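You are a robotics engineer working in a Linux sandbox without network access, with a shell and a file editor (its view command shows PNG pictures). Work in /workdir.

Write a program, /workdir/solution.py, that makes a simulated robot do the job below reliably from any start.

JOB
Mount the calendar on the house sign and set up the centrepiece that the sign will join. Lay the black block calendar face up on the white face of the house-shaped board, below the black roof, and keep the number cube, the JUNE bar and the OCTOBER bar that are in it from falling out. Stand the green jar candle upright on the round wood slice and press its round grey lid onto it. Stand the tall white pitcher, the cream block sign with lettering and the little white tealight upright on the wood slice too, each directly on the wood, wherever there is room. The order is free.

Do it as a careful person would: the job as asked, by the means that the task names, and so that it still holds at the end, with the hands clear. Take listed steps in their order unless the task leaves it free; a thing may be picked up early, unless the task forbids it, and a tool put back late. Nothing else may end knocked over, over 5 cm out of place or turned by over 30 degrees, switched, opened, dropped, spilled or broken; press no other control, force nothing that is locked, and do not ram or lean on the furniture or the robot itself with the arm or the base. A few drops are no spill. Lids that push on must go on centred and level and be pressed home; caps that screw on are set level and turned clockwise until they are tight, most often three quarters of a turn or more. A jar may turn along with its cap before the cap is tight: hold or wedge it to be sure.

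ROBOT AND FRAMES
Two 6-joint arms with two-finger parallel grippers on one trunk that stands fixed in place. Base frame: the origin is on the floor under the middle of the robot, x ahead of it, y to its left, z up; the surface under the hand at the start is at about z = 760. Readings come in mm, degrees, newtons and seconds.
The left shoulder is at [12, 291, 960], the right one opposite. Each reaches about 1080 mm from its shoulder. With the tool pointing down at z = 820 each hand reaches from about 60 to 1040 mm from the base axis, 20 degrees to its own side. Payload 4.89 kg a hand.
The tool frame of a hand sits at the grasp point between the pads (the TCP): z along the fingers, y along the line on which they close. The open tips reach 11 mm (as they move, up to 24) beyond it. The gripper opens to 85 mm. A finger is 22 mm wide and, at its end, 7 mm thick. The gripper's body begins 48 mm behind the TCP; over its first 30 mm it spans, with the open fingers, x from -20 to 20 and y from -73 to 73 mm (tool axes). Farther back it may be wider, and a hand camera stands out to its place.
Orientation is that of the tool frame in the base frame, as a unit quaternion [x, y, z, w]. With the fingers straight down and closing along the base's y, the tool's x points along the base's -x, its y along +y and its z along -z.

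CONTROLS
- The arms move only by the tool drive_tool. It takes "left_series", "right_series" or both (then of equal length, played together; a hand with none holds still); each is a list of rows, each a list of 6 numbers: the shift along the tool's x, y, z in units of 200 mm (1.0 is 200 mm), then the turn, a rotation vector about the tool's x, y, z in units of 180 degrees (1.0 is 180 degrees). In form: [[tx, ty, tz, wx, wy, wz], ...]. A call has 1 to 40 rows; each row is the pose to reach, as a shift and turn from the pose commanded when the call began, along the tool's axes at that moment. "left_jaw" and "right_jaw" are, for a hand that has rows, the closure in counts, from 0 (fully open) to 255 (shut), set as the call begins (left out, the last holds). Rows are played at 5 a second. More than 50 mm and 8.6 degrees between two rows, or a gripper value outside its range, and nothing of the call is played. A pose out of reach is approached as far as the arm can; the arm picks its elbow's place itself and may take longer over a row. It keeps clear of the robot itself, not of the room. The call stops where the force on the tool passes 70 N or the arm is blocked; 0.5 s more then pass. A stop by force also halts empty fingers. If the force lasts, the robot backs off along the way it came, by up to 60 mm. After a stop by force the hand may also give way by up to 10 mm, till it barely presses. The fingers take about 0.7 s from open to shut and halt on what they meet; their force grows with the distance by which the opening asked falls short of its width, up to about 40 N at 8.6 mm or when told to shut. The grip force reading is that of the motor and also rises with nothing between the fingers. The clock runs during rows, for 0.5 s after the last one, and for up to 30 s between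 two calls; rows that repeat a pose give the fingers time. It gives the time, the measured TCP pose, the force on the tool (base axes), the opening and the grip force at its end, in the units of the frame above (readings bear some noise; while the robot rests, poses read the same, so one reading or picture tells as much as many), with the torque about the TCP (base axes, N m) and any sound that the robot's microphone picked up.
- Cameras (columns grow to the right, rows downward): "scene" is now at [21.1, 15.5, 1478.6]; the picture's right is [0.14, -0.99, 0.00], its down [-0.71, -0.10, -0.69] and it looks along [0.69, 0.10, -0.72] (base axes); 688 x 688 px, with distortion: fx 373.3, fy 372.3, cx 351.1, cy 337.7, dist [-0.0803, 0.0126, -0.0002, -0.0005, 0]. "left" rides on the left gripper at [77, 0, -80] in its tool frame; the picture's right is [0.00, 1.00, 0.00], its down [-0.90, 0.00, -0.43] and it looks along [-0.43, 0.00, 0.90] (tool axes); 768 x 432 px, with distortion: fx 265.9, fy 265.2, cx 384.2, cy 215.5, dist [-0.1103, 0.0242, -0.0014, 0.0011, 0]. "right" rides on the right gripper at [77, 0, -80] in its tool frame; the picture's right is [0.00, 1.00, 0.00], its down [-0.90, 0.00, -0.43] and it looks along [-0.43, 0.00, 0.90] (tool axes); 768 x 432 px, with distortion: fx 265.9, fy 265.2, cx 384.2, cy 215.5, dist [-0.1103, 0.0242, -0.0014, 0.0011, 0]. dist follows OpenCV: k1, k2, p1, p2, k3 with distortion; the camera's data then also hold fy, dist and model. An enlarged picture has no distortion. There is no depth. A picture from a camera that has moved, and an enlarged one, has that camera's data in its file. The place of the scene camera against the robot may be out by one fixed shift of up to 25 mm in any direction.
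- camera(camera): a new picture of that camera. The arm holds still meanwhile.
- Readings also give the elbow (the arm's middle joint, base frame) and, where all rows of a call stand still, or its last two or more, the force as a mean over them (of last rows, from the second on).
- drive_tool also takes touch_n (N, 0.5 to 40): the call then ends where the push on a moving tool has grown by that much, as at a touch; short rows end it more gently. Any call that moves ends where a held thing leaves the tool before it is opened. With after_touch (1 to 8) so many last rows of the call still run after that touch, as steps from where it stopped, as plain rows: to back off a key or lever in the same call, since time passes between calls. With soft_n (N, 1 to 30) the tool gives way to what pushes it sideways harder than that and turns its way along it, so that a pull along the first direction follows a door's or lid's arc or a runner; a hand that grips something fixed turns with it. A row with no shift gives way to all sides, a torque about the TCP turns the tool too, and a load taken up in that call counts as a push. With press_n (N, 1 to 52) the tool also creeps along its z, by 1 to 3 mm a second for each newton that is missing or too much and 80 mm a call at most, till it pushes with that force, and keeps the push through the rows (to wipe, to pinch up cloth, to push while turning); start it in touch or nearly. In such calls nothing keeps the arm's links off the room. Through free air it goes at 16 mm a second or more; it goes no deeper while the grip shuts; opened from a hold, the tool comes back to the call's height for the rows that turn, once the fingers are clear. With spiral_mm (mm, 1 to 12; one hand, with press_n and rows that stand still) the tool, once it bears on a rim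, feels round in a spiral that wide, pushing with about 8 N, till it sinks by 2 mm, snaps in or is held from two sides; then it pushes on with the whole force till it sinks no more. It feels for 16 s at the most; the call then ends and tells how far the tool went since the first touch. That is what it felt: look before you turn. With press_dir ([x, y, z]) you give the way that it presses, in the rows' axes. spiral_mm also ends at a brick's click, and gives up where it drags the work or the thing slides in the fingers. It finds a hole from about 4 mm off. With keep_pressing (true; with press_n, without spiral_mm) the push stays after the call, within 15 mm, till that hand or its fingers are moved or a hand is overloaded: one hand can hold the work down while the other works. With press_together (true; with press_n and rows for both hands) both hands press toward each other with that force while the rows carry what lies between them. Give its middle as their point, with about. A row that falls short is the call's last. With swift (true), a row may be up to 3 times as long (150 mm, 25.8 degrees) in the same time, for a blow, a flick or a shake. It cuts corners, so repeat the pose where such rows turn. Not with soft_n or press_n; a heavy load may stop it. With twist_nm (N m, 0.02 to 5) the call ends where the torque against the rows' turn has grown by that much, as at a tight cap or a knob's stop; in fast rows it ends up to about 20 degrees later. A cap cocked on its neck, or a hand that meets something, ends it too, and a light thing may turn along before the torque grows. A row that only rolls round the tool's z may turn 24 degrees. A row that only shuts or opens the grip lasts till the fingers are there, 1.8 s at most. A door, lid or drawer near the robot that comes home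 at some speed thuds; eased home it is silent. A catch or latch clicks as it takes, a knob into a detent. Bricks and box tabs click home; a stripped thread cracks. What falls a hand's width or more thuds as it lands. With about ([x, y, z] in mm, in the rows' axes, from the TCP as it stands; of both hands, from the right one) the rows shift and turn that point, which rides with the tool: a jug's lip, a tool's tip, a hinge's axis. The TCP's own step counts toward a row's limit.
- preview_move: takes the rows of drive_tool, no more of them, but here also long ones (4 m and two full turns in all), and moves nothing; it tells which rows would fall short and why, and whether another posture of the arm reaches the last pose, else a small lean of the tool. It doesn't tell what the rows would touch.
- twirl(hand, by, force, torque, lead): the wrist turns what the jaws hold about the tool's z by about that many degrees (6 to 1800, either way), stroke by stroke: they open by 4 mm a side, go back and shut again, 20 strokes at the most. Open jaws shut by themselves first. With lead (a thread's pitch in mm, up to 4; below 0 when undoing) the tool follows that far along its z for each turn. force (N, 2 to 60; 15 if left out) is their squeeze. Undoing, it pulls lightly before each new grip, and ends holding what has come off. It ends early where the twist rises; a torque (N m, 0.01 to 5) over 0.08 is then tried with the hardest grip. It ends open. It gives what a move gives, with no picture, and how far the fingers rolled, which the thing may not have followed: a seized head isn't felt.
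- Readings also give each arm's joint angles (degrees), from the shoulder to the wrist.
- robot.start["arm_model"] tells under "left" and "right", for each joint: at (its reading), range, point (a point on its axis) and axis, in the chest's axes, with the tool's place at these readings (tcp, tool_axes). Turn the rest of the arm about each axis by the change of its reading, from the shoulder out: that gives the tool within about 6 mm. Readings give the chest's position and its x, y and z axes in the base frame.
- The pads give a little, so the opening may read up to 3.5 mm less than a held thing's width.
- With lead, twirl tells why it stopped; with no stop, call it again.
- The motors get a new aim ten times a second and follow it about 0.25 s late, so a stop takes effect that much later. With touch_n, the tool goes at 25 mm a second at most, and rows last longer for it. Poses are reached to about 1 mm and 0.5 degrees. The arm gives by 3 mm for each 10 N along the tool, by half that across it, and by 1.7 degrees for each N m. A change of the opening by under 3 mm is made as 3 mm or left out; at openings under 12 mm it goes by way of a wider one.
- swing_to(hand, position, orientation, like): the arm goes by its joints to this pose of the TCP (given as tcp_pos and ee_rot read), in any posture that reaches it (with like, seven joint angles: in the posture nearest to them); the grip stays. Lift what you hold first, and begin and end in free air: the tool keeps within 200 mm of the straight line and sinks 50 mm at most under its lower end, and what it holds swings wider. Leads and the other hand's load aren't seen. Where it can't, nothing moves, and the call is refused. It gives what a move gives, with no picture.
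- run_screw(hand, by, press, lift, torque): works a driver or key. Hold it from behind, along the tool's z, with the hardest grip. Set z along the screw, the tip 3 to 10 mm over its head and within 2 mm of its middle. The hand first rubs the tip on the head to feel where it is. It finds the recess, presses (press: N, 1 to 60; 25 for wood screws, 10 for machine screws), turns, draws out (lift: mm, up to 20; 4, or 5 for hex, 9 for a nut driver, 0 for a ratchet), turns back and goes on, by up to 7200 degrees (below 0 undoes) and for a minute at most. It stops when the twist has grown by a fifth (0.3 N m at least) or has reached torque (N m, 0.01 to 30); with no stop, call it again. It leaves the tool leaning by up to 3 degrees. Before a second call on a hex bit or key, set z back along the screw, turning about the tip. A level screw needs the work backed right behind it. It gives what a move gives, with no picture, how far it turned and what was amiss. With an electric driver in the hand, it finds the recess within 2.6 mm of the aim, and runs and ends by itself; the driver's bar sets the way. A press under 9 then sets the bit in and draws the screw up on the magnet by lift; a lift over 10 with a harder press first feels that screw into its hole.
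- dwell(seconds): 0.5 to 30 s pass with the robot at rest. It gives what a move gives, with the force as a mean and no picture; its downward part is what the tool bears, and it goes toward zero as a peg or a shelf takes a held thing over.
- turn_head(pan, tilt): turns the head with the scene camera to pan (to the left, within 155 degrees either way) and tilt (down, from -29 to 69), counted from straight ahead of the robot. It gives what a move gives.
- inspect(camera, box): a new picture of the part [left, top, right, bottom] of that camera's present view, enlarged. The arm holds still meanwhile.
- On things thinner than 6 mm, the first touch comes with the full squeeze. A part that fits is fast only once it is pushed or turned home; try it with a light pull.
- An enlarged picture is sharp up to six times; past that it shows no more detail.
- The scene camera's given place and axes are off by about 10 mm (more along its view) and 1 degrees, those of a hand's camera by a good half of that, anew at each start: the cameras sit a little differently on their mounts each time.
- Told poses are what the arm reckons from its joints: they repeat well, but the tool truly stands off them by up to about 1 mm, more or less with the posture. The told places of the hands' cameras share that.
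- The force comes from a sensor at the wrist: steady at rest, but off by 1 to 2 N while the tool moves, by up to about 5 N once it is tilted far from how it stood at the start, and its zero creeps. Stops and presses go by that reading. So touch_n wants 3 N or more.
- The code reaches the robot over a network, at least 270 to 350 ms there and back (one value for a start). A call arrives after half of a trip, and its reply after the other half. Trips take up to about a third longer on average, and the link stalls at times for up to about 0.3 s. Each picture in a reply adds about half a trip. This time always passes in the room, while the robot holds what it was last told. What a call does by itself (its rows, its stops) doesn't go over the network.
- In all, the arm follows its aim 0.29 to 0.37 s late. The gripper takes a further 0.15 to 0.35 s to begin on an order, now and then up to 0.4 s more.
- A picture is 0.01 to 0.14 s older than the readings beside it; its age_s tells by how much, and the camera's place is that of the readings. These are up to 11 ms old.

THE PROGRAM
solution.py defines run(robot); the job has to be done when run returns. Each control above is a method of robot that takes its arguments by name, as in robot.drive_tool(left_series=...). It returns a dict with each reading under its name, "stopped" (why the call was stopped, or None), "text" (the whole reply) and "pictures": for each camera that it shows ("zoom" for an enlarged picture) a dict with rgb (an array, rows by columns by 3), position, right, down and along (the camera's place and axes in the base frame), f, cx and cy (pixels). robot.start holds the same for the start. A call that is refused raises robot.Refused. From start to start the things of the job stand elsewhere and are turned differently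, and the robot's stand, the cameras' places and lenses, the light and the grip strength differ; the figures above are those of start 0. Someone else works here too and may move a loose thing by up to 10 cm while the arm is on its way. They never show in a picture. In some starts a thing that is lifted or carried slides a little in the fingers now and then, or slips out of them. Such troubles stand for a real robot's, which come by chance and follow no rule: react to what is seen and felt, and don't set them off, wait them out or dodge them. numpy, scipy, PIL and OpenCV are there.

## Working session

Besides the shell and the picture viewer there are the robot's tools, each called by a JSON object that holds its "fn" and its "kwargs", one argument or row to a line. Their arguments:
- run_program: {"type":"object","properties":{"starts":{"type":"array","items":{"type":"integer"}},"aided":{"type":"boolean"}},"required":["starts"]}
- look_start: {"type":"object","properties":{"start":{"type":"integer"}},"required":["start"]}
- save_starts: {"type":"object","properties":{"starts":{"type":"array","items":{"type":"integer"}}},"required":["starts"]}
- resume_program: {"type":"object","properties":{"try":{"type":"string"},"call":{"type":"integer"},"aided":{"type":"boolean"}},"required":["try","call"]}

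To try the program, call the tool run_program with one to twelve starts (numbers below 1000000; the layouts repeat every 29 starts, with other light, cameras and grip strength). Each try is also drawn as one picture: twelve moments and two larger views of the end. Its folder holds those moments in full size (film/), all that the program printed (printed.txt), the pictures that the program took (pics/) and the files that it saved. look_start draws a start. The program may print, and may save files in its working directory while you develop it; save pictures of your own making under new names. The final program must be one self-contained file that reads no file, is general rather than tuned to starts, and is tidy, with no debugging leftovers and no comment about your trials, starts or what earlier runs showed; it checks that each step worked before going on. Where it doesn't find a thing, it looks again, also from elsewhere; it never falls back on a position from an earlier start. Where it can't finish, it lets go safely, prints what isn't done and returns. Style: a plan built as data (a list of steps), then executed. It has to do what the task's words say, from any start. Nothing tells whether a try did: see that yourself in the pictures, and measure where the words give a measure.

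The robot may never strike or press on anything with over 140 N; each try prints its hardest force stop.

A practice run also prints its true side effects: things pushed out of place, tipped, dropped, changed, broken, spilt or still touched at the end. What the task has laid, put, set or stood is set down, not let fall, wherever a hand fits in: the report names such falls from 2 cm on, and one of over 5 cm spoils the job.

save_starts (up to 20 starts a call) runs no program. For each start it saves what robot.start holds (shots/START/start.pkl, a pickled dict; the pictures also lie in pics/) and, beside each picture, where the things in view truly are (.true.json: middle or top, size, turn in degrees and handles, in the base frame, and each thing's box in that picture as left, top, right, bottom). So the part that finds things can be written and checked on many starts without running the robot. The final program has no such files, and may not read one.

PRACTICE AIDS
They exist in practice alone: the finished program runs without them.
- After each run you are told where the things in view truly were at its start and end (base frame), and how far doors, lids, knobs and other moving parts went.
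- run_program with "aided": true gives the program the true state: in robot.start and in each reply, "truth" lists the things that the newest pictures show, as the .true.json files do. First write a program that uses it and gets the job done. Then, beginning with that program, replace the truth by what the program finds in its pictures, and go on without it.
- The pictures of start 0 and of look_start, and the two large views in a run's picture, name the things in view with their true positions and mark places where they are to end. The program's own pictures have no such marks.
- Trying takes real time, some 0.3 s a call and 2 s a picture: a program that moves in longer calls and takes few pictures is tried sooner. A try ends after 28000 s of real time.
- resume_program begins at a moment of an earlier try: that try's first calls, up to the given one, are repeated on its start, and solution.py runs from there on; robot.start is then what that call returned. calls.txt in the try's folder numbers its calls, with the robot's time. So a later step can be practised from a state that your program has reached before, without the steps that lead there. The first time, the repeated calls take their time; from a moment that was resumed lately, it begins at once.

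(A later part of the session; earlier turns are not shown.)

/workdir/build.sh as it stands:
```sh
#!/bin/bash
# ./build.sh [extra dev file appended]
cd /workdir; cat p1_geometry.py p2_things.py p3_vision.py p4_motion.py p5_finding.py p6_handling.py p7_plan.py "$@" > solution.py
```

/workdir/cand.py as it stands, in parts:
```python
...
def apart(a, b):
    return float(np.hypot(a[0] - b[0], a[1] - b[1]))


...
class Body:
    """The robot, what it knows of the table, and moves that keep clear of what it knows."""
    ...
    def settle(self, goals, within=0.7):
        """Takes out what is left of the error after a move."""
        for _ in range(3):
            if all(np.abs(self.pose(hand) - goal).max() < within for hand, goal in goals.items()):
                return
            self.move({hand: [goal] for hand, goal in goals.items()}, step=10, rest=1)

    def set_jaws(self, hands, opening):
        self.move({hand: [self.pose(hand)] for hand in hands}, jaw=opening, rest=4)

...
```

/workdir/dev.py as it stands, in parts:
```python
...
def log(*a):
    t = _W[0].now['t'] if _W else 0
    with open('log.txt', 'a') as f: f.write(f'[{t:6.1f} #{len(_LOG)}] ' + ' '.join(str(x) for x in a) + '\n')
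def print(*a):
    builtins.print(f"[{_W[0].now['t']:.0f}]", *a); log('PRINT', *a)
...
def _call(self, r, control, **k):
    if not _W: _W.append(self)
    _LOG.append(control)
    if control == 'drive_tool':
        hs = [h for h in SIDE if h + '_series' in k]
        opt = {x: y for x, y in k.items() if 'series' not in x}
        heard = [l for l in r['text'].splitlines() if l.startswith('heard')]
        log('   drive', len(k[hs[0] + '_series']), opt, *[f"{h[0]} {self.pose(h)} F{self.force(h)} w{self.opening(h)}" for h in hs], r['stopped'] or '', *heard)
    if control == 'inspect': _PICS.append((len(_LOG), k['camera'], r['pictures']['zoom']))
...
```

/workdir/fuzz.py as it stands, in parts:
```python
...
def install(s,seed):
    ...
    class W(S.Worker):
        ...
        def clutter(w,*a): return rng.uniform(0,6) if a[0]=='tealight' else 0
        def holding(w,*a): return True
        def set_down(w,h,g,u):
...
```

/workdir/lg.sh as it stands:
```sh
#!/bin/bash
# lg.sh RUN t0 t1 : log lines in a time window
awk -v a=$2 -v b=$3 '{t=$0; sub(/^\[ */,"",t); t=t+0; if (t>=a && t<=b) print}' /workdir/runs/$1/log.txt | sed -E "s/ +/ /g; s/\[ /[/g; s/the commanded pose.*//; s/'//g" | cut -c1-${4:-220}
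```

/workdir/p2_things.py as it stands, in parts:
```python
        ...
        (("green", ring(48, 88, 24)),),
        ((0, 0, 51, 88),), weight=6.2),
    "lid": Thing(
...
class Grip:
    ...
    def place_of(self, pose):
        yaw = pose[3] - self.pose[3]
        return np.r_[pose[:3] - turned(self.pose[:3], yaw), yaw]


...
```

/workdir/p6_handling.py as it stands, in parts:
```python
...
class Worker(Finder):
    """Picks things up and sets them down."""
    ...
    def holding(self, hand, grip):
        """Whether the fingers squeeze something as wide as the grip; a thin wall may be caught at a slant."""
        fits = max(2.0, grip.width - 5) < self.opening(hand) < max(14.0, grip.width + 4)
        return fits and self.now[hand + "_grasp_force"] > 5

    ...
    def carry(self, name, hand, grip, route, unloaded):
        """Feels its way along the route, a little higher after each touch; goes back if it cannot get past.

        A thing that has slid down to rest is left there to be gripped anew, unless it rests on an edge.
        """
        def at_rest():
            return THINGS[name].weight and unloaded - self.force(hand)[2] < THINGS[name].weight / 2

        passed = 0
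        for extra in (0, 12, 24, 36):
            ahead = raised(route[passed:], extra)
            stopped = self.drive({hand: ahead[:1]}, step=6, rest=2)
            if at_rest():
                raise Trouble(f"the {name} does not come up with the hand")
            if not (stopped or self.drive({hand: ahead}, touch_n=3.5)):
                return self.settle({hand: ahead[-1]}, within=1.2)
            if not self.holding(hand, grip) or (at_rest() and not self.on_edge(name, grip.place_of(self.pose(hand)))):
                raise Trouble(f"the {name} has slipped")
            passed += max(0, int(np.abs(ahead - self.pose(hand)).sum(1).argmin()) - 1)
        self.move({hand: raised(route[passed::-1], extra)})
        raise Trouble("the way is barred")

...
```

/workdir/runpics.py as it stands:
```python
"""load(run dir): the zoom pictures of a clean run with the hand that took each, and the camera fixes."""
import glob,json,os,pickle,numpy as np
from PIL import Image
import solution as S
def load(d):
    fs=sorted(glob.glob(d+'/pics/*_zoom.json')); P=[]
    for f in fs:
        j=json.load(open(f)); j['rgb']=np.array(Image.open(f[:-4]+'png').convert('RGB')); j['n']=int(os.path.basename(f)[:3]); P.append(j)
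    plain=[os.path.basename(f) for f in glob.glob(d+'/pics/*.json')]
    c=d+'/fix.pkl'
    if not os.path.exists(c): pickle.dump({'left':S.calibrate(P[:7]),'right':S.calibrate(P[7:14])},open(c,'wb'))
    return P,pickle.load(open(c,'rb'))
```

```bash
cd /workdir && cat audit.py; cat runs/042_start451/report.txt 2>/dev/null | head; ls runs/042_start451 | head
```

```text
"""audit.py MODULE things: best true and best false match of each look in the clean runs."""
import os; os.environ['OMP_NUM_THREADS']=os.environ['OPENBLAS_NUM_THREADS']='1'
import sys,glob,importlib,pickle,cv2; cv2.setNumThreads(1)
from runpics import load
from plan_sim import world
S=importlib.import_module(sys.argv[1]); globals().update({k:v for k,v in vars(S).items() if not k.startswith('__')})
NAMES=sys.argv[2].split(',')
def one(d):
    s=int(d.split('start')[-1]); W=world(s%29); P,fix=load(d); c=W['slice']; nan=np.nan; out=[]
    E={'calendar':np.r_[to_world(W['house'],[0,3,5]),W['house'][3]],'tealight':c+[102,-12,25,nan],'jar':c+[22,-75,25,nan],'sign':c+[-88,8,25,0],'lid':c+[22,-75,110,nan],'pitcher':c+[22,70,25,nan]}
    if s in (451,454): e=E['calendar']; E['calendar']=np.r_[to_world(e,[0,-92,0]),e[3]+180]
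    for p in P[17:]:
        if p['position'][0]<150 or abs(p['cy']/p['f']-0.925)>0.05: continue
        v0=View(p); mid=np.array(p['rgb'].shape[1::-1])/2
        for n in NAMES:
            T=THINGS[n]
            for tag,true in (('start',W.get(n)),('end',E.get(n)),('stage',c+[40,0,25,nan] if n=='calendar' else None)):
                if true is None: continue
                top=true[:3]+T.height*UP; ray=v0.axes@v0.rays(mid[None])[0]; hit=v0.eye+ray*(top[2]-v0.eye[2])/ray[2]
                dist=np.linalg.norm(hit-v0.eye)
                if apart(hit,top)>(110 if n=='calendar' and tag!='stage' else 25): continue
                if tag=='stage' and dist>330: continue
                best=None
                for h in fix:
                    v=View(p,fix[h]); good,bad=(0,None),(0,None)
                    if n in('house','slice') and p['n']>130:
                        v.hide(np.vstack([body(m,np.nan_to_num(q)) for m,q in E.items() if q[2]+THINGS[m].height>TABLE+T.height+4]))
                    for k,(_,pl) in enumerate(candidates(v,T,hit[:2]+np.array([[-140],[140]]),true[2],7)):
                        m,q=fit(v,T,pl)
                        ok=apart(q,true)<16 and not (T.period and abs(wrap(q[3]-true[3],T.period))>15)
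                        if ok and m>good[0] and k<3: good=(m,q)
                        if not ok and m>bad[0]: bad=(m,q)
                    err=apart(good[1],true) if good[0] else 99
                    if best is None or err<best[0]: best=(err,good,bad,h)
                out.append((n,tag,d[5:],p['n'],round(dist),*best))
    return out
if __name__=='__main__':
    import multiprocessing as mp
    runs=sorted(glob.glob('runs/'+(sys.argv[3] if len(sys.argv)>3 else '03[3-7]')+'_start*'))
    with mp.Pool(2) as pool: R=sum(pool.map(one,runs,1),[])
    pickle.dump(R,open('/tmp/audit_%s.pkl'%'_'.join(NAMES),'wb'))
    for n in NAMES:
        for tag in('start','stage','end'):
            r=[x for x in R if x[:2]==(n,tag)]
            if r: print(n,tag,len(r),'true',np.percentile([x[6][0] for x in r],[0,5,25,50,100]).round(2),'false',np.percentile([x[7][0] for x in r],[50,75,95,100]).round(2))
calls.txt
film
film.png
log.txt
pics
pics.pkl
printed.txt
solution.py
```

```bash
cd /workdir && sed -i 's/((0, 0, 51, 88),), weight=6.2),/((0, 0, 51, 88),), sure=0.4, weight=6.2),/' p2_things.py && cat p1_geometry.py p2_things.py p3_vision.py p4_motion.py p5_finding.py p6_handling.py p7_plan.py > cand.py && time python audit.py cand jar 037
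```

```text
jar start 21 true [0.   0.   0.98 1.   1.  ] false [0.09 0.1  0.18 0.7 ]
jar end 72 true [0.   0.   0.   0.   0.99] false [0.   0.08 0.1  0.12]
real	0m15.314s
user	0m26.869s
sys	0m1.254s
```

```bash
cd /workdir && python - <<'EOF'
import pickle,numpy as np
np.set_printoptions(precision=1,suppress=True)
for x in pickle.load(open('/tmp/audit_jar.pkl','rb')):
    if x[7][0]>0.15: print(x)
EOF
grep -h "jar" runs/037_*/printed.txt | head; sed -i 's/def holding(w,\*a): return True/def holding(w,*a): return True\n        def take(w,*a): super().take(*a); return 7.0/' fuzz.py && time python fuzz.py cand 1
```

```text
('jar', 'start', '037_start456', 161, 259, 99, (0, None), (0.17838504898500251, array([ 692.5, -328.4,  760. ,    0. ])), 'left')
('jar', 'start', '037_start459', 141, 261, 99, (0, None), (0.6962925720214844, array([ 659.8, -291.2,  760. ,    0. ])), 'left')
stand the jar candle on the wood slice: the fingers closed to 0 mm, not on the jar
stand the jar candle on the wood slice: the fingers closed to 0 mm, not on the jar
29 runs 0 odd 0 failed
real	0m35.208s
user	1m8.932s
sys	0m0.267s
```

```bash
cd /workdir && sed -i "s/F{self.force(h)} w{self.opening(h)}/F{self.force(h)} w{self.opening(h)} g{self.now[h + '_grasp_force']}/" dev.py && ./build.sh dev.py && python -c "import solution"
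```

```text
(no output)
```

{"fn": "run_program", "kwargs": {
  "starts": [451,421,200,201,204,206,105,135]
}}

```text
start 451: the program ran to its end; ended at 600 s after 244 calls; force stops 0; side effects: none; picture: runs/043_start451/film.png
truly, at the start (base frame, mm): block calendar middle [840.0, 86.0, 777.0], turned 84.0 degrees; house sign front top [915.0, -87.0, 765.0], turned -102.0 degrees; jar candle middle [583.0, -227.0, 804.0], turned -91.0 degrees; wood slice top [570.0, 20.0, 785.0], turned -90.0 degrees; white pitcher middle [466.0, 387.0, 890.0], turned -85.0 degrees; block sign middle [564.0, -405.0, 797.0], turned 48.0 degrees; tealight middle [779.0, -189.0, 768.0], turned 167.0 degrees; wood slice middle [573.0, 20.0, 772.0], turned -90.0 degrees; wood offcut middle [719.0, 141.0, 764.0], turned -105.0 degrees; candle lid middle [460.0, -240.0, 767.0], turned -90.0 degrees; wood offcut middle [745.0, 193.0, 764.0], turned -50.0 degrees; glue gun trigger middle [815.0, -378.0, 776.0], turned to -0.0 degrees (shut 0.0, open 17.0); glue gun middle [813.0, -389.0, 776.0], turned -67.0 degrees; glue gun cord middle [735.0, -559.0, 768.0]; loaded glue stick middle [834.0, -262.0, 776.0], slid to 0.0 (shut 0.0, open 126.0); blank plaque middle [735.0, 330.0, 766.0], turned -86.0 degrees
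truly, at the end (base frame, mm): block calendar middle [919.0, -90.0, 782.0], turned -102.0 degrees; house sign front top [915.0, -87.0, 765.0], turned -102.0 degrees; jar candle middle [593.0, -57.0, 829.0], turned -91.0 degrees; wood slice top [570.0, 20.0, 785.0], turned -90.0 degrees; white pitcher middle [612.0, 90.0, 915.0], turned -91.0 degrees; block sign middle [483.0, 28.0, 822.0], turned -90.0 degrees; tealight middle [672.0, 8.0, 793.0], turned -149.0 degrees
truly, parts that move: glue gun trigger turns from 0 (shut) to 17 (open) degrees: -0 at the start, -0 to -0 on the way, -0 at the end; loaded glue stick slides from 0 (shut) to 126 (open) mm: 0 at the start, 0 to 0 on the way, 0 at the end; feed carriage slides from 0 (shut) to 5 (open) mm: -0 at the start, -0 to -0 on the way, -0 at the end; outlet switch turns from -9 (shut) to 9 (open) degrees: 9 at the start, 9 to 9 on the way, 9 at the end
[600] All done.

start 421: the program ran to its end; ended at 612 s after 249 calls; force stops 0; side effects: none; picture: runs/043_start421/film.png
truly, at the start (base frame, mm): block calendar middle [896.0, 151.0, 777.0], turned 94.0 degrees; house sign front top [915.0, -37.0, 765.0], turned -102.0 degrees; jar candle middle [584.0, -201.0, 804.0], turned 95.0 degrees; wood slice top [570.0, 70.0, 785.0], turned -90.0 degrees; white pitcher middle [554.0, 513.0, 890.0], turned 82.0 degrees; block sign middle [547.0, -500.0, 797.0], turned -163.0 degrees; tealight middle [776.0, -38.0, 768.0], turned -112.0 degrees; wood slice middle [573.0, 70.0, 772.0], turned -90.0 degrees; glue gun trigger middle [816.0, -328.0, 776.0], turned to -0.0 degrees (shut 0.0, open 17.0); wood offcut middle [719.0, 191.0, 764.0], turned -105.0 degrees; glue gun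 cord middle [735.0, -509.0, 768.0]; glue gun middle [813.0, -339.0, 776.0], turned -67.0 degrees; wood offcut middle [745.0, 243.0, 764.0], turned -50.0 degrees; candle lid middle [460.0, -190.0, 767.0], turned -90.0 degrees; loaded glue stick middle [834.0, -212.0, 776.0], slid to 0.0 (shut 0.0, open 126.0); blank plaque middle [735.0, 380.0, 766.0], turned -86.0 degrees
truly, at the end (base frame, mm): block calendar middle [918.0, -38.0, 782.0], turned -103.0 degrees; house sign front top [915.0, -37.0, 765.0], turned -102.0 degrees; jar candle middle [593.0, -6.0, 829.0], turned 99.0 degrees; wood slice top [570.0, 70.0, 785.0], turned -90.0 degrees; white pitcher middle [575.0, 147.0, 915.0], turned 61.0 degrees; block sign middle [482.0, 79.0, 822.0], turned -90.0 degrees; tealight middle [672.0, 58.0, 793.0], turned -114.0 degrees
truly, parts that move: glue gun trigger turns from 0 (shut) to 17 (open) degrees: -0 at the start, -0 to -0 on the way, -0 at the end; loaded glue stick slides from 0 (shut) to 126 (open) mm: 0 at the start, 0 to 0 on the way, 0 at the end; feed carriage slides from 0 (shut) to 5 (open) mm: -0 at the start, -0 to -0 on the way, -0 at the end; outlet switch turns from -9 (shut) to 9 (open) degrees: 9 at the start, 9 to 9 on the way, 9 at the end
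[314] stand the jar candle on the wood slice: the jar has slipped
[611] All done.

start 200: the program ran to its end; ended at 563 s after 227 calls; force stops 0; side effects: none; picture: runs/043_start200/film.png
truly, at the start (base frame, mm): block calendar middle [959.0, 82.0, 777.0], turned -93.0 degrees; house sign front top [965.0, -87.0, 765.0], turned -102.0 degrees; jar candle middle [632.0, -283.0, 804.0], turned 180.0 degrees; wood slice top [620.0, 20.0, 785.0], turned -90.0 degrees; white pitcher middle [534.0, 434.0, 890.0], turned 179.0 degrees; block sign middle [490.0, -439.0, 797.0], turned 94.0 degrees; tealight middle [737.0, -200.0, 768.0], turned -162.0 degrees; candle lid middle [510.0, -240.0, 767.0], turned -90.0 degrees; wood offcut middle [769.0, 142.0, 764.0], turned -105.0 degrees; wood slice middle [623.0, 20.0, 772.0], turned -90.0 degrees; wood offcut middle [795.0, 193.0, 764.0], turned -50.0 degrees; blank plaque middle [785.0, 330.0, 766.0], turned -86.0 degrees; glue gun cord middle [785.0, -559.0, 768.0]; glue gun trigger middle [866.0, -378.0, 776.0], turned to -0.0 degrees (shut 0.0, open 17.0)
truly, at the end (base frame, mm): block calendar middle [965.0, -88.0, 782.0], turned -102.0 degrees; house sign front top [965.0, -87.0, 765.0], turned -102.0 degrees; jar candle middle [641.0, -55.0, 829.0], turned -180.0 degrees; wood slice top [620.0, 20.0, 785.0], turned -90.0 degrees; white pitcher middle [659.0, 86.0, 915.0], turned -106.0 degrees; block sign middle [532.0, 30.0, 822.0], turned 90.0 degrees; tealight middle [721.0, 8.0, 793.0], turned 153.0 degrees
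truly, parts that move: glue gun trigger turns from 0 (shut) to 17 (open) degrees: -0 at the start, -0 to -0 on the way, -0 at the end; loaded glue stick slides from 0 (shut) to 126 (open) mm: 0 at the start, 0 to 0 on the way, 0 at the end; feed carriage slides from 0 (shut) to 5 (open) mm: -0 at the start, -0 to -0 on the way, -0 at the end; outlet switch turns from -9 (shut) to 9 (open) degrees: 9 at the start, 9 to 9 on the way, 9 at the end
[562] All done.

start 201: the program ran to its end; ended at 557 s after 223 calls; force stops 0; side effects: none; picture: runs/043_start201/film.png
truly, at the start (base frame, mm): block calendar middle [913.0, 184.0, 777.0], turned 179.0 degrees; house sign front top [915.0, -37.0, 765.0], turned -102.0 degrees; jar candle middle [600.0, -190.0, 804.0], turned -90.0 degrees; wood slice top [570.0, 70.0, 785.0], turned -90.0 degrees; white pitcher middle [548.0, 458.0, 890.0], turned 164.0 degrees; block sign middle [502.0, -459.0, 797.0], turned -45.0 degrees; tealight middle [736.0, -157.0, 768.0], turned 118.0 degrees; wood slice middle [573.0, 70.0, 772.0], turned -90.0 degrees; glue gun trigger middle [816.0, -328.0, 776.0], turned to -0.0 degrees (shut 0.0, open 17.0); glue gun middle [813.0, -339.0, 776.0], turned -67.0 degrees; glue gun cord middle [735.0, -509.0, 768.0]; wood offcut middle [719.0, 191.0, 764.0], turned -105.0 degrees; loaded glue stick middle [834.0, -212.0, 776.0], slid to 0.0 (shut 0.0, open 126.0); wood offcut middle [745.0, 243.0, 764.0], turned -50.0 degrees; drip tile middle [909.0, -402.0, 762.0], turned -67.0 degrees; candle lid middle [460.0, -190.0, 767.0], turned -90.0 degrees
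truly, at the end (base frame, mm): block calendar middle [919.0, -40.0, 782.0], turned -102.0 degrees; house sign front top [915.0, -37.0, 765.0], turned -102.0 degrees; jar candle middle [593.0, -5.0, 829.0], turned -90.0 degrees; wood slice top [570.0, 70.0, 785.0], turned -90.0 degrees; white pitcher middle [579.0, 155.0, 915.0], turned 61.0 degrees; block sign middle [483.0, 80.0, 822.0], turned -90.0 degrees; tealight middle [672.0, 59.0, 793.0], turned 118.0 degrees
truly, parts that move: glue gun trigger turns from 0 (shut) to 17 (open) degrees: -0 at the start, -0 to -0 on the way, -0 at the end; loaded glue stick slides from 0 (shut) to 126 (open) mm: 0 at the start, 0 to 0 on the way, 0 at the end; feed carriage slides from 0 (shut) to 5 (open) mm: -0 at the start, -0 to -0 on the way, -0 at the end; outlet switch turns from -9 (shut) to 9 (open) degrees: 9 at the start, 9 to 9 on the way, 9 at the end
[557] All done.

start 204: the program ran to its end; ended at 595 s after 239 calls; force stops 0; side effects: none; picture: runs/043_start204/film.png
truly, at the start (base frame, mm): block calendar middle [998.0, 103.0, 777.0], turned -137.0 degrees; house sign front top [1015.0, -87.0, 765.0], turned -102.0 degrees; jar candle middle [700.0, -240.0, 804.0], turned -90.0 degrees; wood slice top [670.0, 20.0, 785.0], turned -90.0 degrees; white pitcher middle [659.0, 449.0, 890.0], turned 97.0 degrees; block sign middle [655.0, -452.0, 797.0], turned -158.0 degrees; tealight middle [828.0, -191.0, 768.0], turned 118.0 degrees; candle lid middle [560.0, -240.0, 767.0], turned -90.0 degrees; wood slice middle [673.0, 20.0, 772.0], turned -90.0 degrees; glue gun trigger middle [915.0, -378.0, 776.0], turned to -0.0 degrees (shut 0.0, open 17.0); glue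 gun middle [913.0, -389.0, 776.0], turned -67.0 degrees; glue gun cord middle [835.0, -559.0, 768.0]; loaded glue stick middle [934.0, -262.0, 776.0], slid to 0.0 (shut 0.0, open 126.0); wood offcut middle [819.0, 141.0, 764.0], turned -105.0 degrees
truly, at the end (base frame, mm): block calendar middle [1018.0, -87.0, 782.0], turned -102.0 degrees; house sign front top [1015.0, -87.0, 765.0], turned -102.0 degrees; jar candle middle [692.0, -55.0, 829.0], turned -90.0 degrees; wood slice top [670.0, 20.0, 785.0], turned -90.0 degrees; white pitcher middle [675.0, 101.0, 915.0], turned 60.0 degrees; block sign middle [583.0, 28.0, 822.0], turned 90.0 degrees; tealight middle [774.0, 9.0, 793.0], turned 162.0 degrees
truly, parts that move: glue gun trigger turns from 0 (shut) to 17 (open) degrees: -0 at the start, -0 to -0 on the way, -0 at the end; loaded glue stick slides from 0 (shut) to 126 (open) mm: 0 at the start, 0 to 0 on the way, 0 at the end; feed carriage slides from 0 (shut) to 5 (open) mm: -0 at the start, -0 to -0 on the way, -0 at the end; outlet switch turns from -9 (shut) to 9 (open) degrees: 9 at the start, 9 to 9 on the way, 9 at the end
[594] All done.

start 206: the program ran to its end; ended at 628 s after 251 calls; force stops 0; side effects: none; picture: runs/043_start206/film.png
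truly, at the start (base frame, mm): block calendar middle [1014.0, 144.0, 777.0], turned -169.0 degrees; house sign front top [965.0, -37.0, 765.0], turned -102.0 degrees; jar candle middle [650.0, -190.0, 804.0], turned -90.0 degrees; wood slice top [620.0, 70.0, 785.0], turned -90.0 degrees; white pitcher middle [609.0, 527.0, 890.0], turned -176.0 degrees; block sign middle [520.0, -485.0, 797.0], turned 17.0 degrees; tealight middle [836.0, -85.0, 768.0], turned -81.0 degrees; candle lid middle [510.0, -190.0, 767.0], turned -90.0 degrees; wood slice middle [623.0, 70.0, 772.0], turned -90.0 degrees; wood offcut middle [769.0, 191.0, 764.0], turned -105.0 degrees; wood offcut middle [795.0, 243.0, 764.0], turned -50.0 degrees; blank plaque middle [785.0, 380.0, 766.0], turned -86.0 degrees
truly, at the end (base frame, mm): block calendar middle [969.0, -38.0, 782.0], turned -103.0 degrees; house sign front top [965.0, -37.0, 765.0], turned -102.0 degrees; jar candle middle [643.0, -6.0, 829.0], turned -90.0 degrees; wood slice top [620.0, 70.0, 785.0], turned -90.0 degrees; white pitcher middle [660.0, 131.0, 915.0], turned -106.0 degrees; block sign middle [533.0, 79.0, 822.0], turned -90.0 degrees; tealight middle [722.0, 58.0, 793.0], turned -81.0 degrees
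truly, parts that move: loaded glue stick slides from 0 (shut) to 126 (open) mm: 0 at the start, 0 to 0 on the way, 0 at the end; glue gun trigger turns from 0 (shut) to 17 (open) degrees: -0 at the start, -0 to -0 on the way, -0 at the end; feed carriage slides from 0 (shut) to 5 (open) mm: -0 at the start, -0 to -0 on the way, -0 at the end; outlet switch turns from -9 (shut) to 9 (open) degrees: 9 at the start, 9 to 9 on the way, 9 at the end
[628] All done.

start 105: the program ran to its end; ended at 567 s after 237 calls; force stops 0; side effects: none; picture: runs/043_start105/film.png
truly, at the start (base frame, mm): block calendar middle [943.0, 53.0, 777.0], turned 35.0 degrees; house sign front top [915.0, -137.0, 765.0], turned -102.0 degrees; jar candle middle [583.0, -359.0, 804.0], turned 87.0 degrees; wood slice top [570.0, -30.0, 785.0], turned -90.0 degrees; white pitcher middle [547.0, 337.0, 890.0], turned -96.0 degrees; block sign middle [576.0, -585.0, 797.0], turned -124.0 degrees; tealight middle [772.0, -241.0, 768.0], turned -27.0 degrees; wood offcut middle [719.0, 92.0, 764.0], turned -105.0 degrees; wood offcut middle [745.0, 143.0, 764.0], turned -50.0 degrees; wood slice middle [573.0, -30.0, 772.0], turned -90.0 degrees; blank plaque middle [735.0, 280.0, 766.0], turned -86.0 degrees; candle lid middle [460.0, -290.0, 767.0], turned -90.0 degrees; foam brush middle [866.0, 295.0, 766.0], turned 82.0 degrees; glue gun cord middle [735.0, -609.0, 768.0]; month bar middle [819.0, -118.0, 765.0], turned 87.0 degrees; glue gun trigger middle [816.0, -428.0, 776.0], turned to -0.0 degrees (shut 0.0, open 17.0)
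truly, at the end (base frame, mm): block calendar middle [920.0, -137.0, 782.0], turned -103.0 degrees; house sign front top [915.0, -137.0, 765.0], turned -102.0 degrees; jar candle middle [593.0, -106.0, 829.0], turned 88.0 degrees; wood slice top [570.0, -30.0, 785.0], turned -90.0 degrees; white pitcher middle [614.0, 42.0, 915.0], turned -102.0 degrees; block sign middle [483.0, -21.0, 822.0], turned -90.0 degrees; tealight middle [672.0, -42.0, 793.0], turned -71.0 degrees
truly, parts that move: glue gun trigger turns from 0 (shut) to 17 (open) degrees: -0 at the start, -0 to -0 on the way, -0 at the end; loaded glue stick slides from 0 (shut) to 126 (open) mm: 0 at the start, 0 to 0 on the way, 0 at the end; feed carriage slides from 0 (shut) to 5 (open) mm: -0 at the start, -0 to -0 on the way, -0 at the end; outlet switch turns from -9 (shut) to 9 (open) degrees: 9 at the start, 9 to 9 on the way, 9 at the end
[567] All done.

start 135: the program ran to its end; ended at 625 s after 258 calls; force stops 0; side effects: none; picture: runs/043_start135/film.png
truly, at the start (base frame, mm): block calendar middle [921.0, 76.0, 777.0], turned 79.0 degrees; house sign front top [965.0, -137.0, 765.0], turned -102.0 degrees; jar candle middle [650.0, -290.0, 804.0], turned -90.0 degrees; wood slice top [620.0, -30.0, 785.0], turned -90.0 degrees; white pitcher middle [581.0, 382.0, 890.0], turned 75.0 degrees; block sign middle [487.0, -390.0, 797.0], turned -16.0 degrees; tealight middle [826.0, -193.0, 768.0], turned 102.0 degrees; candle lid middle [510.0, -290.0, 767.0], turned -90.0 degrees; wood slice middle [623.0, -30.0, 772.0], turned -90.0 degrees; wood offcut middle [769.0, 91.0, 764.0], turned -105.0 degrees
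truly, at the end (base frame, mm): block calendar middle [966.0, -136.0, 782.0], turned -102.0 degrees; house sign front top [965.0, -137.0, 765.0], turned -102.0 degrees; jar candle middle [642.0, -105.0, 829.0], turned -89.0 degrees; wood slice top [620.0, -30.0, 785.0], turned -90.0 degrees; white pitcher middle [625.0, 45.0, 915.0], turned 63.0 degrees; block sign middle [532.0, -20.0, 822.0], turned 90.0 degrees; tealight middle [721.0, -41.0, 793.0], turned 57.0 degrees
truly, parts that move: loaded glue stick slides from 0 (shut) to 126 (open) mm: 0 at the start, 0 to 0 on the way, 0 at the end; glue gun trigger turns from 0 (shut) to 17 (open) degrees: -0 at the start, -0 to -0 on the way, -0 at the end; feed carriage slides from 0 (shut) to 5 (open) mm: -0 at the start, -0 to -0 on the way, -0 at the end
[625] All done.
```

```bash
cd /workdir && cp final_b.py solution.py; python odd.py 043; grep -h "drive" runs/043_*/log.txt | grep -E "w3[0-9]\.[0-9] g" | grep -oE "w3[0-9]\.[0-9] g[0-9.]+" | sort | uniq -c | sort -k3 | awk '{print $2,$3}' | sort -t g -k2 -n | sed -n '1p;$p'; ./lg.sh 043_start421 295 320
```

```text
043_start105 164.0 calendar down +6 | 208.0 calendar down +6 | 301.9 jar STOP in row 23 (right hand): the force on the tool changed by as mu | 308.4 jar down +7 | 368.7 sign down +3 | 438.3 heard: snap | press z908 | 529.1 locate slice pic62 0.46
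043_start135 178.3 pitcher down -25 | 362.2 jar STOP in row 13 (right hand): the force on the tool changed by as mu | 371.2 jar down +4 | 493.0 heard: snap | press z908
043_start200 press z907 | 436.9 heard: snap | 536.7 locate slice pic63 0.47
043_start201 424.4 heard: snap | press z908
043_start204 press z908 | 473.8 heard: snap | 580.1 locate slice pic70 0.46
043_start206 483.4 heard: snap | press z908
043_start421 220.9 calendar down +16 | 270.9 tealight down +4 | 309.3 jar STOP in row 4 (right hand): the force on the tool changed by as muc | 313.9  the jar has slipped | 408.3 sign down +4 | 479.1 heard: snap | press z908
043_start451 471.9 heard: snap | press z908
w30.0 g0.0
w38.1 g24.4
[297.4 #117] drive 6 {right_jaw: 165} r [584.5 -250.2 904.8 0.1 0.3 0.2] F[0. -0.1 0.6] w30.3 g0.1 
[298.8 #118] drive 2 {} r [583.4 -248.9 904.6 0.1 -0.3 -0.3] F[0.1 -0.3 0.2] w30.3 g0.1 
[302.7 #119] drive 14 {touch_n: 4} r [583.7 -249.3 849. -0.5 0.1 0.2] F[-0.1 0.2 0.3] w30.3 g0.0 
[305.3 #120] drive 5 {right_jaw: 255} r [583.6 -249. 848.9 -0.5 0.2 0.2] F[-0.3 1.4 0.4] w6.1 g33.4 
[307.3 #121] drive 5 {} r [584.6 -249.9 865.5 0.2 -0. -0.2] F[-0.2 0.1 -6.3] w6.1 g33.7 
[309.3 #122] drive 19 {touch_n: 3.5} r [584.1 -234.9 868. 0.1 0.1 -0.3] F[0.4 -1.7 -0.7] w8.2 g1.3 stopped in row 4 (right hand): the force on the tool changed by as much as was asked; 
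[311.8 #123] drive 5 {right_jaw: 165} r [583.5 -234.7 865.6 0.1 -0. -0.2] F[0.2 -0.1 0.3] w29.9 g0.0 
[313.9 #124] drive 6 {} r [583.2 -234.6 966. 0.1 -0. -0.2] F[-0.2 0.1 0.4] w29.9 g0.0 
[313.9 #124] PRINT stand the jar candle on the wood slice: the jar has slipped
[317.8 #125] drive 9 {right_jaw: 0} r [624.7 106.4 1109.3 33.1 -6.9 0. ] F[0.1 -0.1 0.2] w85.3 g0.1 
[317.8 #126] locate slice pic 42 0.95 [570.1 69.8 760. 269.8] near [569.6 71.2 760. 269.7]
```

```bash
cd /workdir && python - <<'EOF'
p=open('p6_handling.py').read()
p=p.replace("""                return self.settle({hand: ahead[-1]}, within=1.2)
            if not self.holding(hand, grip) or (at_rest()""","""                return self.settle({hand: ahead[-1]}, within=1.2)
            self.set_jaws([hand], grip.squeeze)
            if not self.holding(hand, grip) or (at_rest()""")
open('p6_handling.py','w').write(p)
EOF
cat > exp5.py <<'EOF'

# ======== experiment: let the thing slip once while it is over the slice's edge
_done = set(); _cur = []
_tr = Worker.transfer
def _transfer(s, name, hand, grip, pick, route):
    _cur[:] = [name, grip]; return _tr(s, name, hand, grip, pick, route)
Worker.transfer = _transfer
_dr = Body.drive
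def _drive(s, paths, **k):
    if k.get('touch_n') == 3.5 and _cur[0] in ('jar', 'sign', 'pitcher') and _cur[0] not in _done:
        name, grip = _cur; (hand, path), = paths.items()
        r = [178, 200, 190][int(s.places['slice'][1] + 55) // 50 % 3]
        d = np.array([apart(grip.place_of(p), s.places['slice']) for p in path])
        if d.min() < r < d.max():
            _done.add(name); n = int((d < r).argmax())
            _dr(s, {hand: path[:n + 1]}, **k); log('EMULATE', name, d[n])
            s.set_jaws([hand], grip.width + 4)
            return 'emulated'
    return _dr(s, paths, **k)
Body.drive = _drive
EOF
./build.sh dev.py exp5.py && python -c "import solution"; cat p1_geometry.py p2_things.py p3_vision.py p4_motion.py p5_finding.py p6_handling.py p7_plan.py > cand.py; python audit.py cand slice 037
```

```text
slice start 153 true [0.5 0.8 0.9 0.9 1. ] false [0.4 0.5 0.5 0.5]
```

{"fn": "run_program", "kwargs": {
  "starts": [451,201,135,204]
}}

```text
start 451: the program ran to its end; ended at 664 s after 275 calls; force stops 0; side effects: none; picture: runs/044_start451/film.png
truly, at the start (base frame, mm): block calendar middle [840.0, 86.0, 777.0], turned 84.0 degrees; house sign front top [915.0, -87.0, 765.0], turned -102.0 degrees; jar candle middle [583.0, -227.0, 804.0], turned -91.0 degrees; wood slice top [570.0, 20.0, 785.0], turned -90.0 degrees; white pitcher middle [466.0, 387.0, 890.0], turned -85.0 degrees; block sign middle [564.0, -405.0, 797.0], turned 48.0 degrees; tealight middle [779.0, -189.0, 768.0], turned 167.0 degrees; wood slice middle [573.0, 20.0, 772.0], turned -90.0 degrees; wood offcut middle [719.0, 141.0, 764.0], turned -105.0 degrees; candle lid middle [460.0, -240.0, 767.0], turned -90.0 degrees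; wood offcut middle [745.0, 193.0, 764.0], turned -50.0 degrees; glue gun trigger middle [815.0, -378.0, 776.0], turned to -0.0 degrees (shut 0.0, open 17.0); glue gun middle [813.0, -389.0, 776.0], turned -67.0 degrees; glue gun cord middle [735.0, -559.0, 768.0]; loaded glue stick middle [834.0, -262.0, 776.0], slid to 0.0 (shut 0.0, open 126.0); blank plaque middle [735.0, 330.0, 766.0], turned -86.0 degrees
truly, at the end (base frame, mm): block calendar middle [918.0, -90.0, 782.0], turned -103.0 degrees; house sign front top [915.0, -87.0, 765.0], turned -102.0 degrees; jar candle middle [594.0, -57.0, 829.0], turned -89.0 degrees; wood slice top [570.0, 20.0, 785.0], turned -90.0 degrees; white pitcher middle [612.0, 95.0, 915.0], turned -92.0 degrees; block sign middle [480.0, 28.0, 822.0], turned -89.0 degrees; tealight middle [673.0, 7.0, 793.0], turned -151.0 degrees
truly, parts that move: glue gun trigger turns from 0 (shut) to 17 (open) degrees: -0 at the start, -0 to -0 on the way, -0 at the end; loaded glue stick slides from 0 (shut) to 126 (open) mm: 0 at the start, 0 to 0 on the way, 0 at the end; feed carriage slides from 0 (shut) to 5 (open) mm: -0 at the start, -0 to -0 on the way, -0 at the end; outlet switch turns from -9 (shut) to 9 (open) degrees: 9 at the start, 9 to 9 on the way, 9 at the end
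[326] stand the jar candle on the wood slice: the fingers met something on their way to the jar
[664] All done.

start 201: the program ran to its end; ended at 681 s after 278 calls; force stops 0; side effects: none; picture: runs/044_start201/film.png
truly, at the start (base frame, mm): block calendar middle [913.0, 184.0, 777.0], turned 179.0 degrees; house sign front top [915.0, -37.0, 765.0], turned -102.0 degrees; jar candle middle [600.0, -190.0, 804.0], turned -90.0 degrees; wood slice top [570.0, 70.0, 785.0], turned -90.0 degrees; white pitcher middle [548.0, 458.0, 890.0], turned 164.0 degrees; block sign middle [502.0, -459.0, 797.0], turned -45.0 degrees; tealight middle [736.0, -157.0, 768.0], turned 118.0 degrees; wood slice middle [573.0, 70.0, 772.0], turned -90.0 degrees; glue gun trigger middle [816.0, -328.0, 776.0], turned to -0.0 degrees (shut 0.0, open 17.0); glue gun middle [813.0, -339.0, 776.0], turned -67.0 degrees; glue gun cord middle [735.0, -509.0, 768.0]; wood offcut middle [719.0, 191.0, 764.0], turned -105.0 degrees; loaded glue stick middle [834.0, -212.0, 776.0], slid to 0.0 (shut 0.0, open 126.0); wood offcut middle [745.0, 243.0, 764.0], turned -50.0 degrees; drip tile middle [909.0, -402.0, 762.0], turned -67.0 degrees; candle lid middle [460.0, -190.0, 767.0], turned -90.0 degrees
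truly, at the end (base frame, mm): block calendar middle [920.0, -39.0, 782.0], turned -102.0 degrees; house sign front top [915.0, -37.0, 765.0], turned -102.0 degrees; jar candle middle [593.0, -5.0, 829.0], turned -90.0 degrees; wood slice top [570.0, 70.0, 785.0], turned -90.0 degrees; white pitcher middle [579.0, 157.0, 915.0], turned 59.0 degrees; block sign middle [483.0, 77.0, 822.0], turned -90.0 degrees; tealight middle [671.0, 60.0, 793.0], turned 118.0 degrees
truly, parts that move: glue gun trigger turns from 0 (shut) to 17 (open) degrees: -0 at the start, -0 to -0 on the way, -0 at the end; loaded glue stick slides from 0 (shut) to 126 (open) mm: 0 at the start, 0 to 0 on the way, 0 at the end; feed carriage slides from 0 (shut) to 5 (open) mm: -0 at the start, -0 to -0 on the way, -0 at the end; outlet switch turns from -9 (shut) to 9 (open) degrees: 9 at the start, 9 to 9 on the way, 9 at the end
[274] stand the jar candle on the wood slice: the fingers closed to 0 mm, not on the jar
[311] stand the jar candle on the wood slice: the jar has slipped
[681] All done.

start 135: the program ran to its end; ended at 692 s after 297 calls; force stops 0; side effects: none; picture: runs/044_start135/film.png
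truly, at the start (base frame, mm): block calendar middle [921.0, 76.0, 777.0], turned 79.0 degrees; house sign front top [965.0, -137.0, 765.0], turned -102.0 degrees; jar candle middle [650.0, -290.0, 804.0], turned -90.0 degrees; wood slice top [620.0, -30.0, 785.0], turned -90.0 degrees; white pitcher middle [581.0, 382.0, 890.0], turned 75.0 degrees; block sign middle [487.0, -390.0, 797.0], turned -16.0 degrees; tealight middle [826.0, -193.0, 768.0], turned 102.0 degrees; candle lid middle [510.0, -290.0, 767.0], turned -90.0 degrees; wood slice middle [623.0, -30.0, 772.0], turned -90.0 degrees; wood offcut middle [769.0, 91.0, 764.0], turned -105.0 degrees
truly, at the end (base frame, mm): block calendar middle [968.0, -135.0, 782.0], turned -102.0 degrees; house sign front top [965.0, -137.0, 765.0], turned -102.0 degrees; jar candle middle [643.0, -105.0, 829.0], turned -89.0 degrees; wood slice top [620.0, -30.0, 785.0], turned -90.0 degrees; white pitcher middle [623.0, 47.0, 915.0], turned 63.0 degrees; block sign middle [532.0, -21.0, 822.0], turned 90.0 degrees; tealight middle [720.0, -41.0, 793.0], turned 57.0 degrees
truly, parts that move: loaded glue stick slides from 0 (shut) to 126 (open) mm: 0 at the start, 0 to 0 on the way, 0 at the end; glue gun trigger turns from 0 (shut) to 17 (open) degrees: -0 at the start, -0 to -0 on the way, -0 at the end; feed carriage slides from 0 (shut) to 5 (open) mm: -0 at the start, -0 to -0 on the way, -0 at the end
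[590] stand the pitcher on the wood slice: the pitcher has slipped
[692] All done.

start 204: the program ran to its end; ended at 695 s after 279 calls; force stops 0; side effects: none; picture: runs/044_start204/film.png
truly, at the start (base frame, mm): block calendar middle [998.0, 103.0, 777.0], turned -137.0 degrees; house sign front top [1015.0, -87.0, 765.0], turned -102.0 degrees; jar candle middle [700.0, -240.0, 804.0], turned -90.0 degrees; wood slice top [670.0, 20.0, 785.0], turned -90.0 degrees; white pitcher middle [659.0, 449.0, 890.0], turned 97.0 degrees; block sign middle [655.0, -452.0, 797.0], turned -158.0 degrees; tealight middle [828.0, -191.0, 768.0], turned 118.0 degrees; candle lid middle [560.0, -240.0, 767.0], turned -90.0 degrees; wood slice middle [673.0, 20.0, 772.0], turned -90.0 degrees; glue gun trigger middle [915.0, -378.0, 776.0], turned to -0.0 degrees (shut 0.0, open 17.0); glue gun middle [913.0, -389.0, 776.0], turned -67.0 degrees; glue gun cord middle [835.0, -559.0, 768.0]; loaded glue stick middle [934.0, -262.0, 776.0], slid to 0.0 (shut 0.0, open 126.0); wood offcut middle [819.0, 141.0, 764.0], turned -105.0 degrees
truly, at the end (base frame, mm): block calendar middle [1018.0, -87.0, 782.0], turned -102.0 degrees; house sign front top [1015.0, -87.0, 765.0], turned -102.0 degrees; jar candle middle [692.0, -55.0, 829.0], turned -90.0 degrees; wood slice top [670.0, 20.0, 785.0], turned -90.0 degrees; white pitcher middle [675.0, 97.0, 915.0], turned 56.0 degrees; block sign middle [583.0, 29.0, 822.0], turned 90.0 degrees; tealight middle [774.0, 9.0, 793.0], turned 178.0 degrees
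truly, parts that move: glue gun trigger turns from 0 (shut) to 17 (open) degrees: -0 at the start, -0 to -0 on the way, -0 at the end; loaded glue stick slides from 0 (shut) to 126 (open) mm: 0 at the start, 0 to 0 on the way, 0 at the end; feed carriage slides from 0 (shut) to 5 (open) mm: -0 at the start, -0 to -0 on the way, -0 at the end; outlet switch turns from -9 (shut) to 9 (open) degrees: 9 at the start, 9 to 9 on the way, 9 at the end
[275] stand the tealight on the wood slice: the fingers closed to 32 mm, not on the tealight
[422] stand the block sign on the wood slice: the sign has slipped
[695] All done.
```

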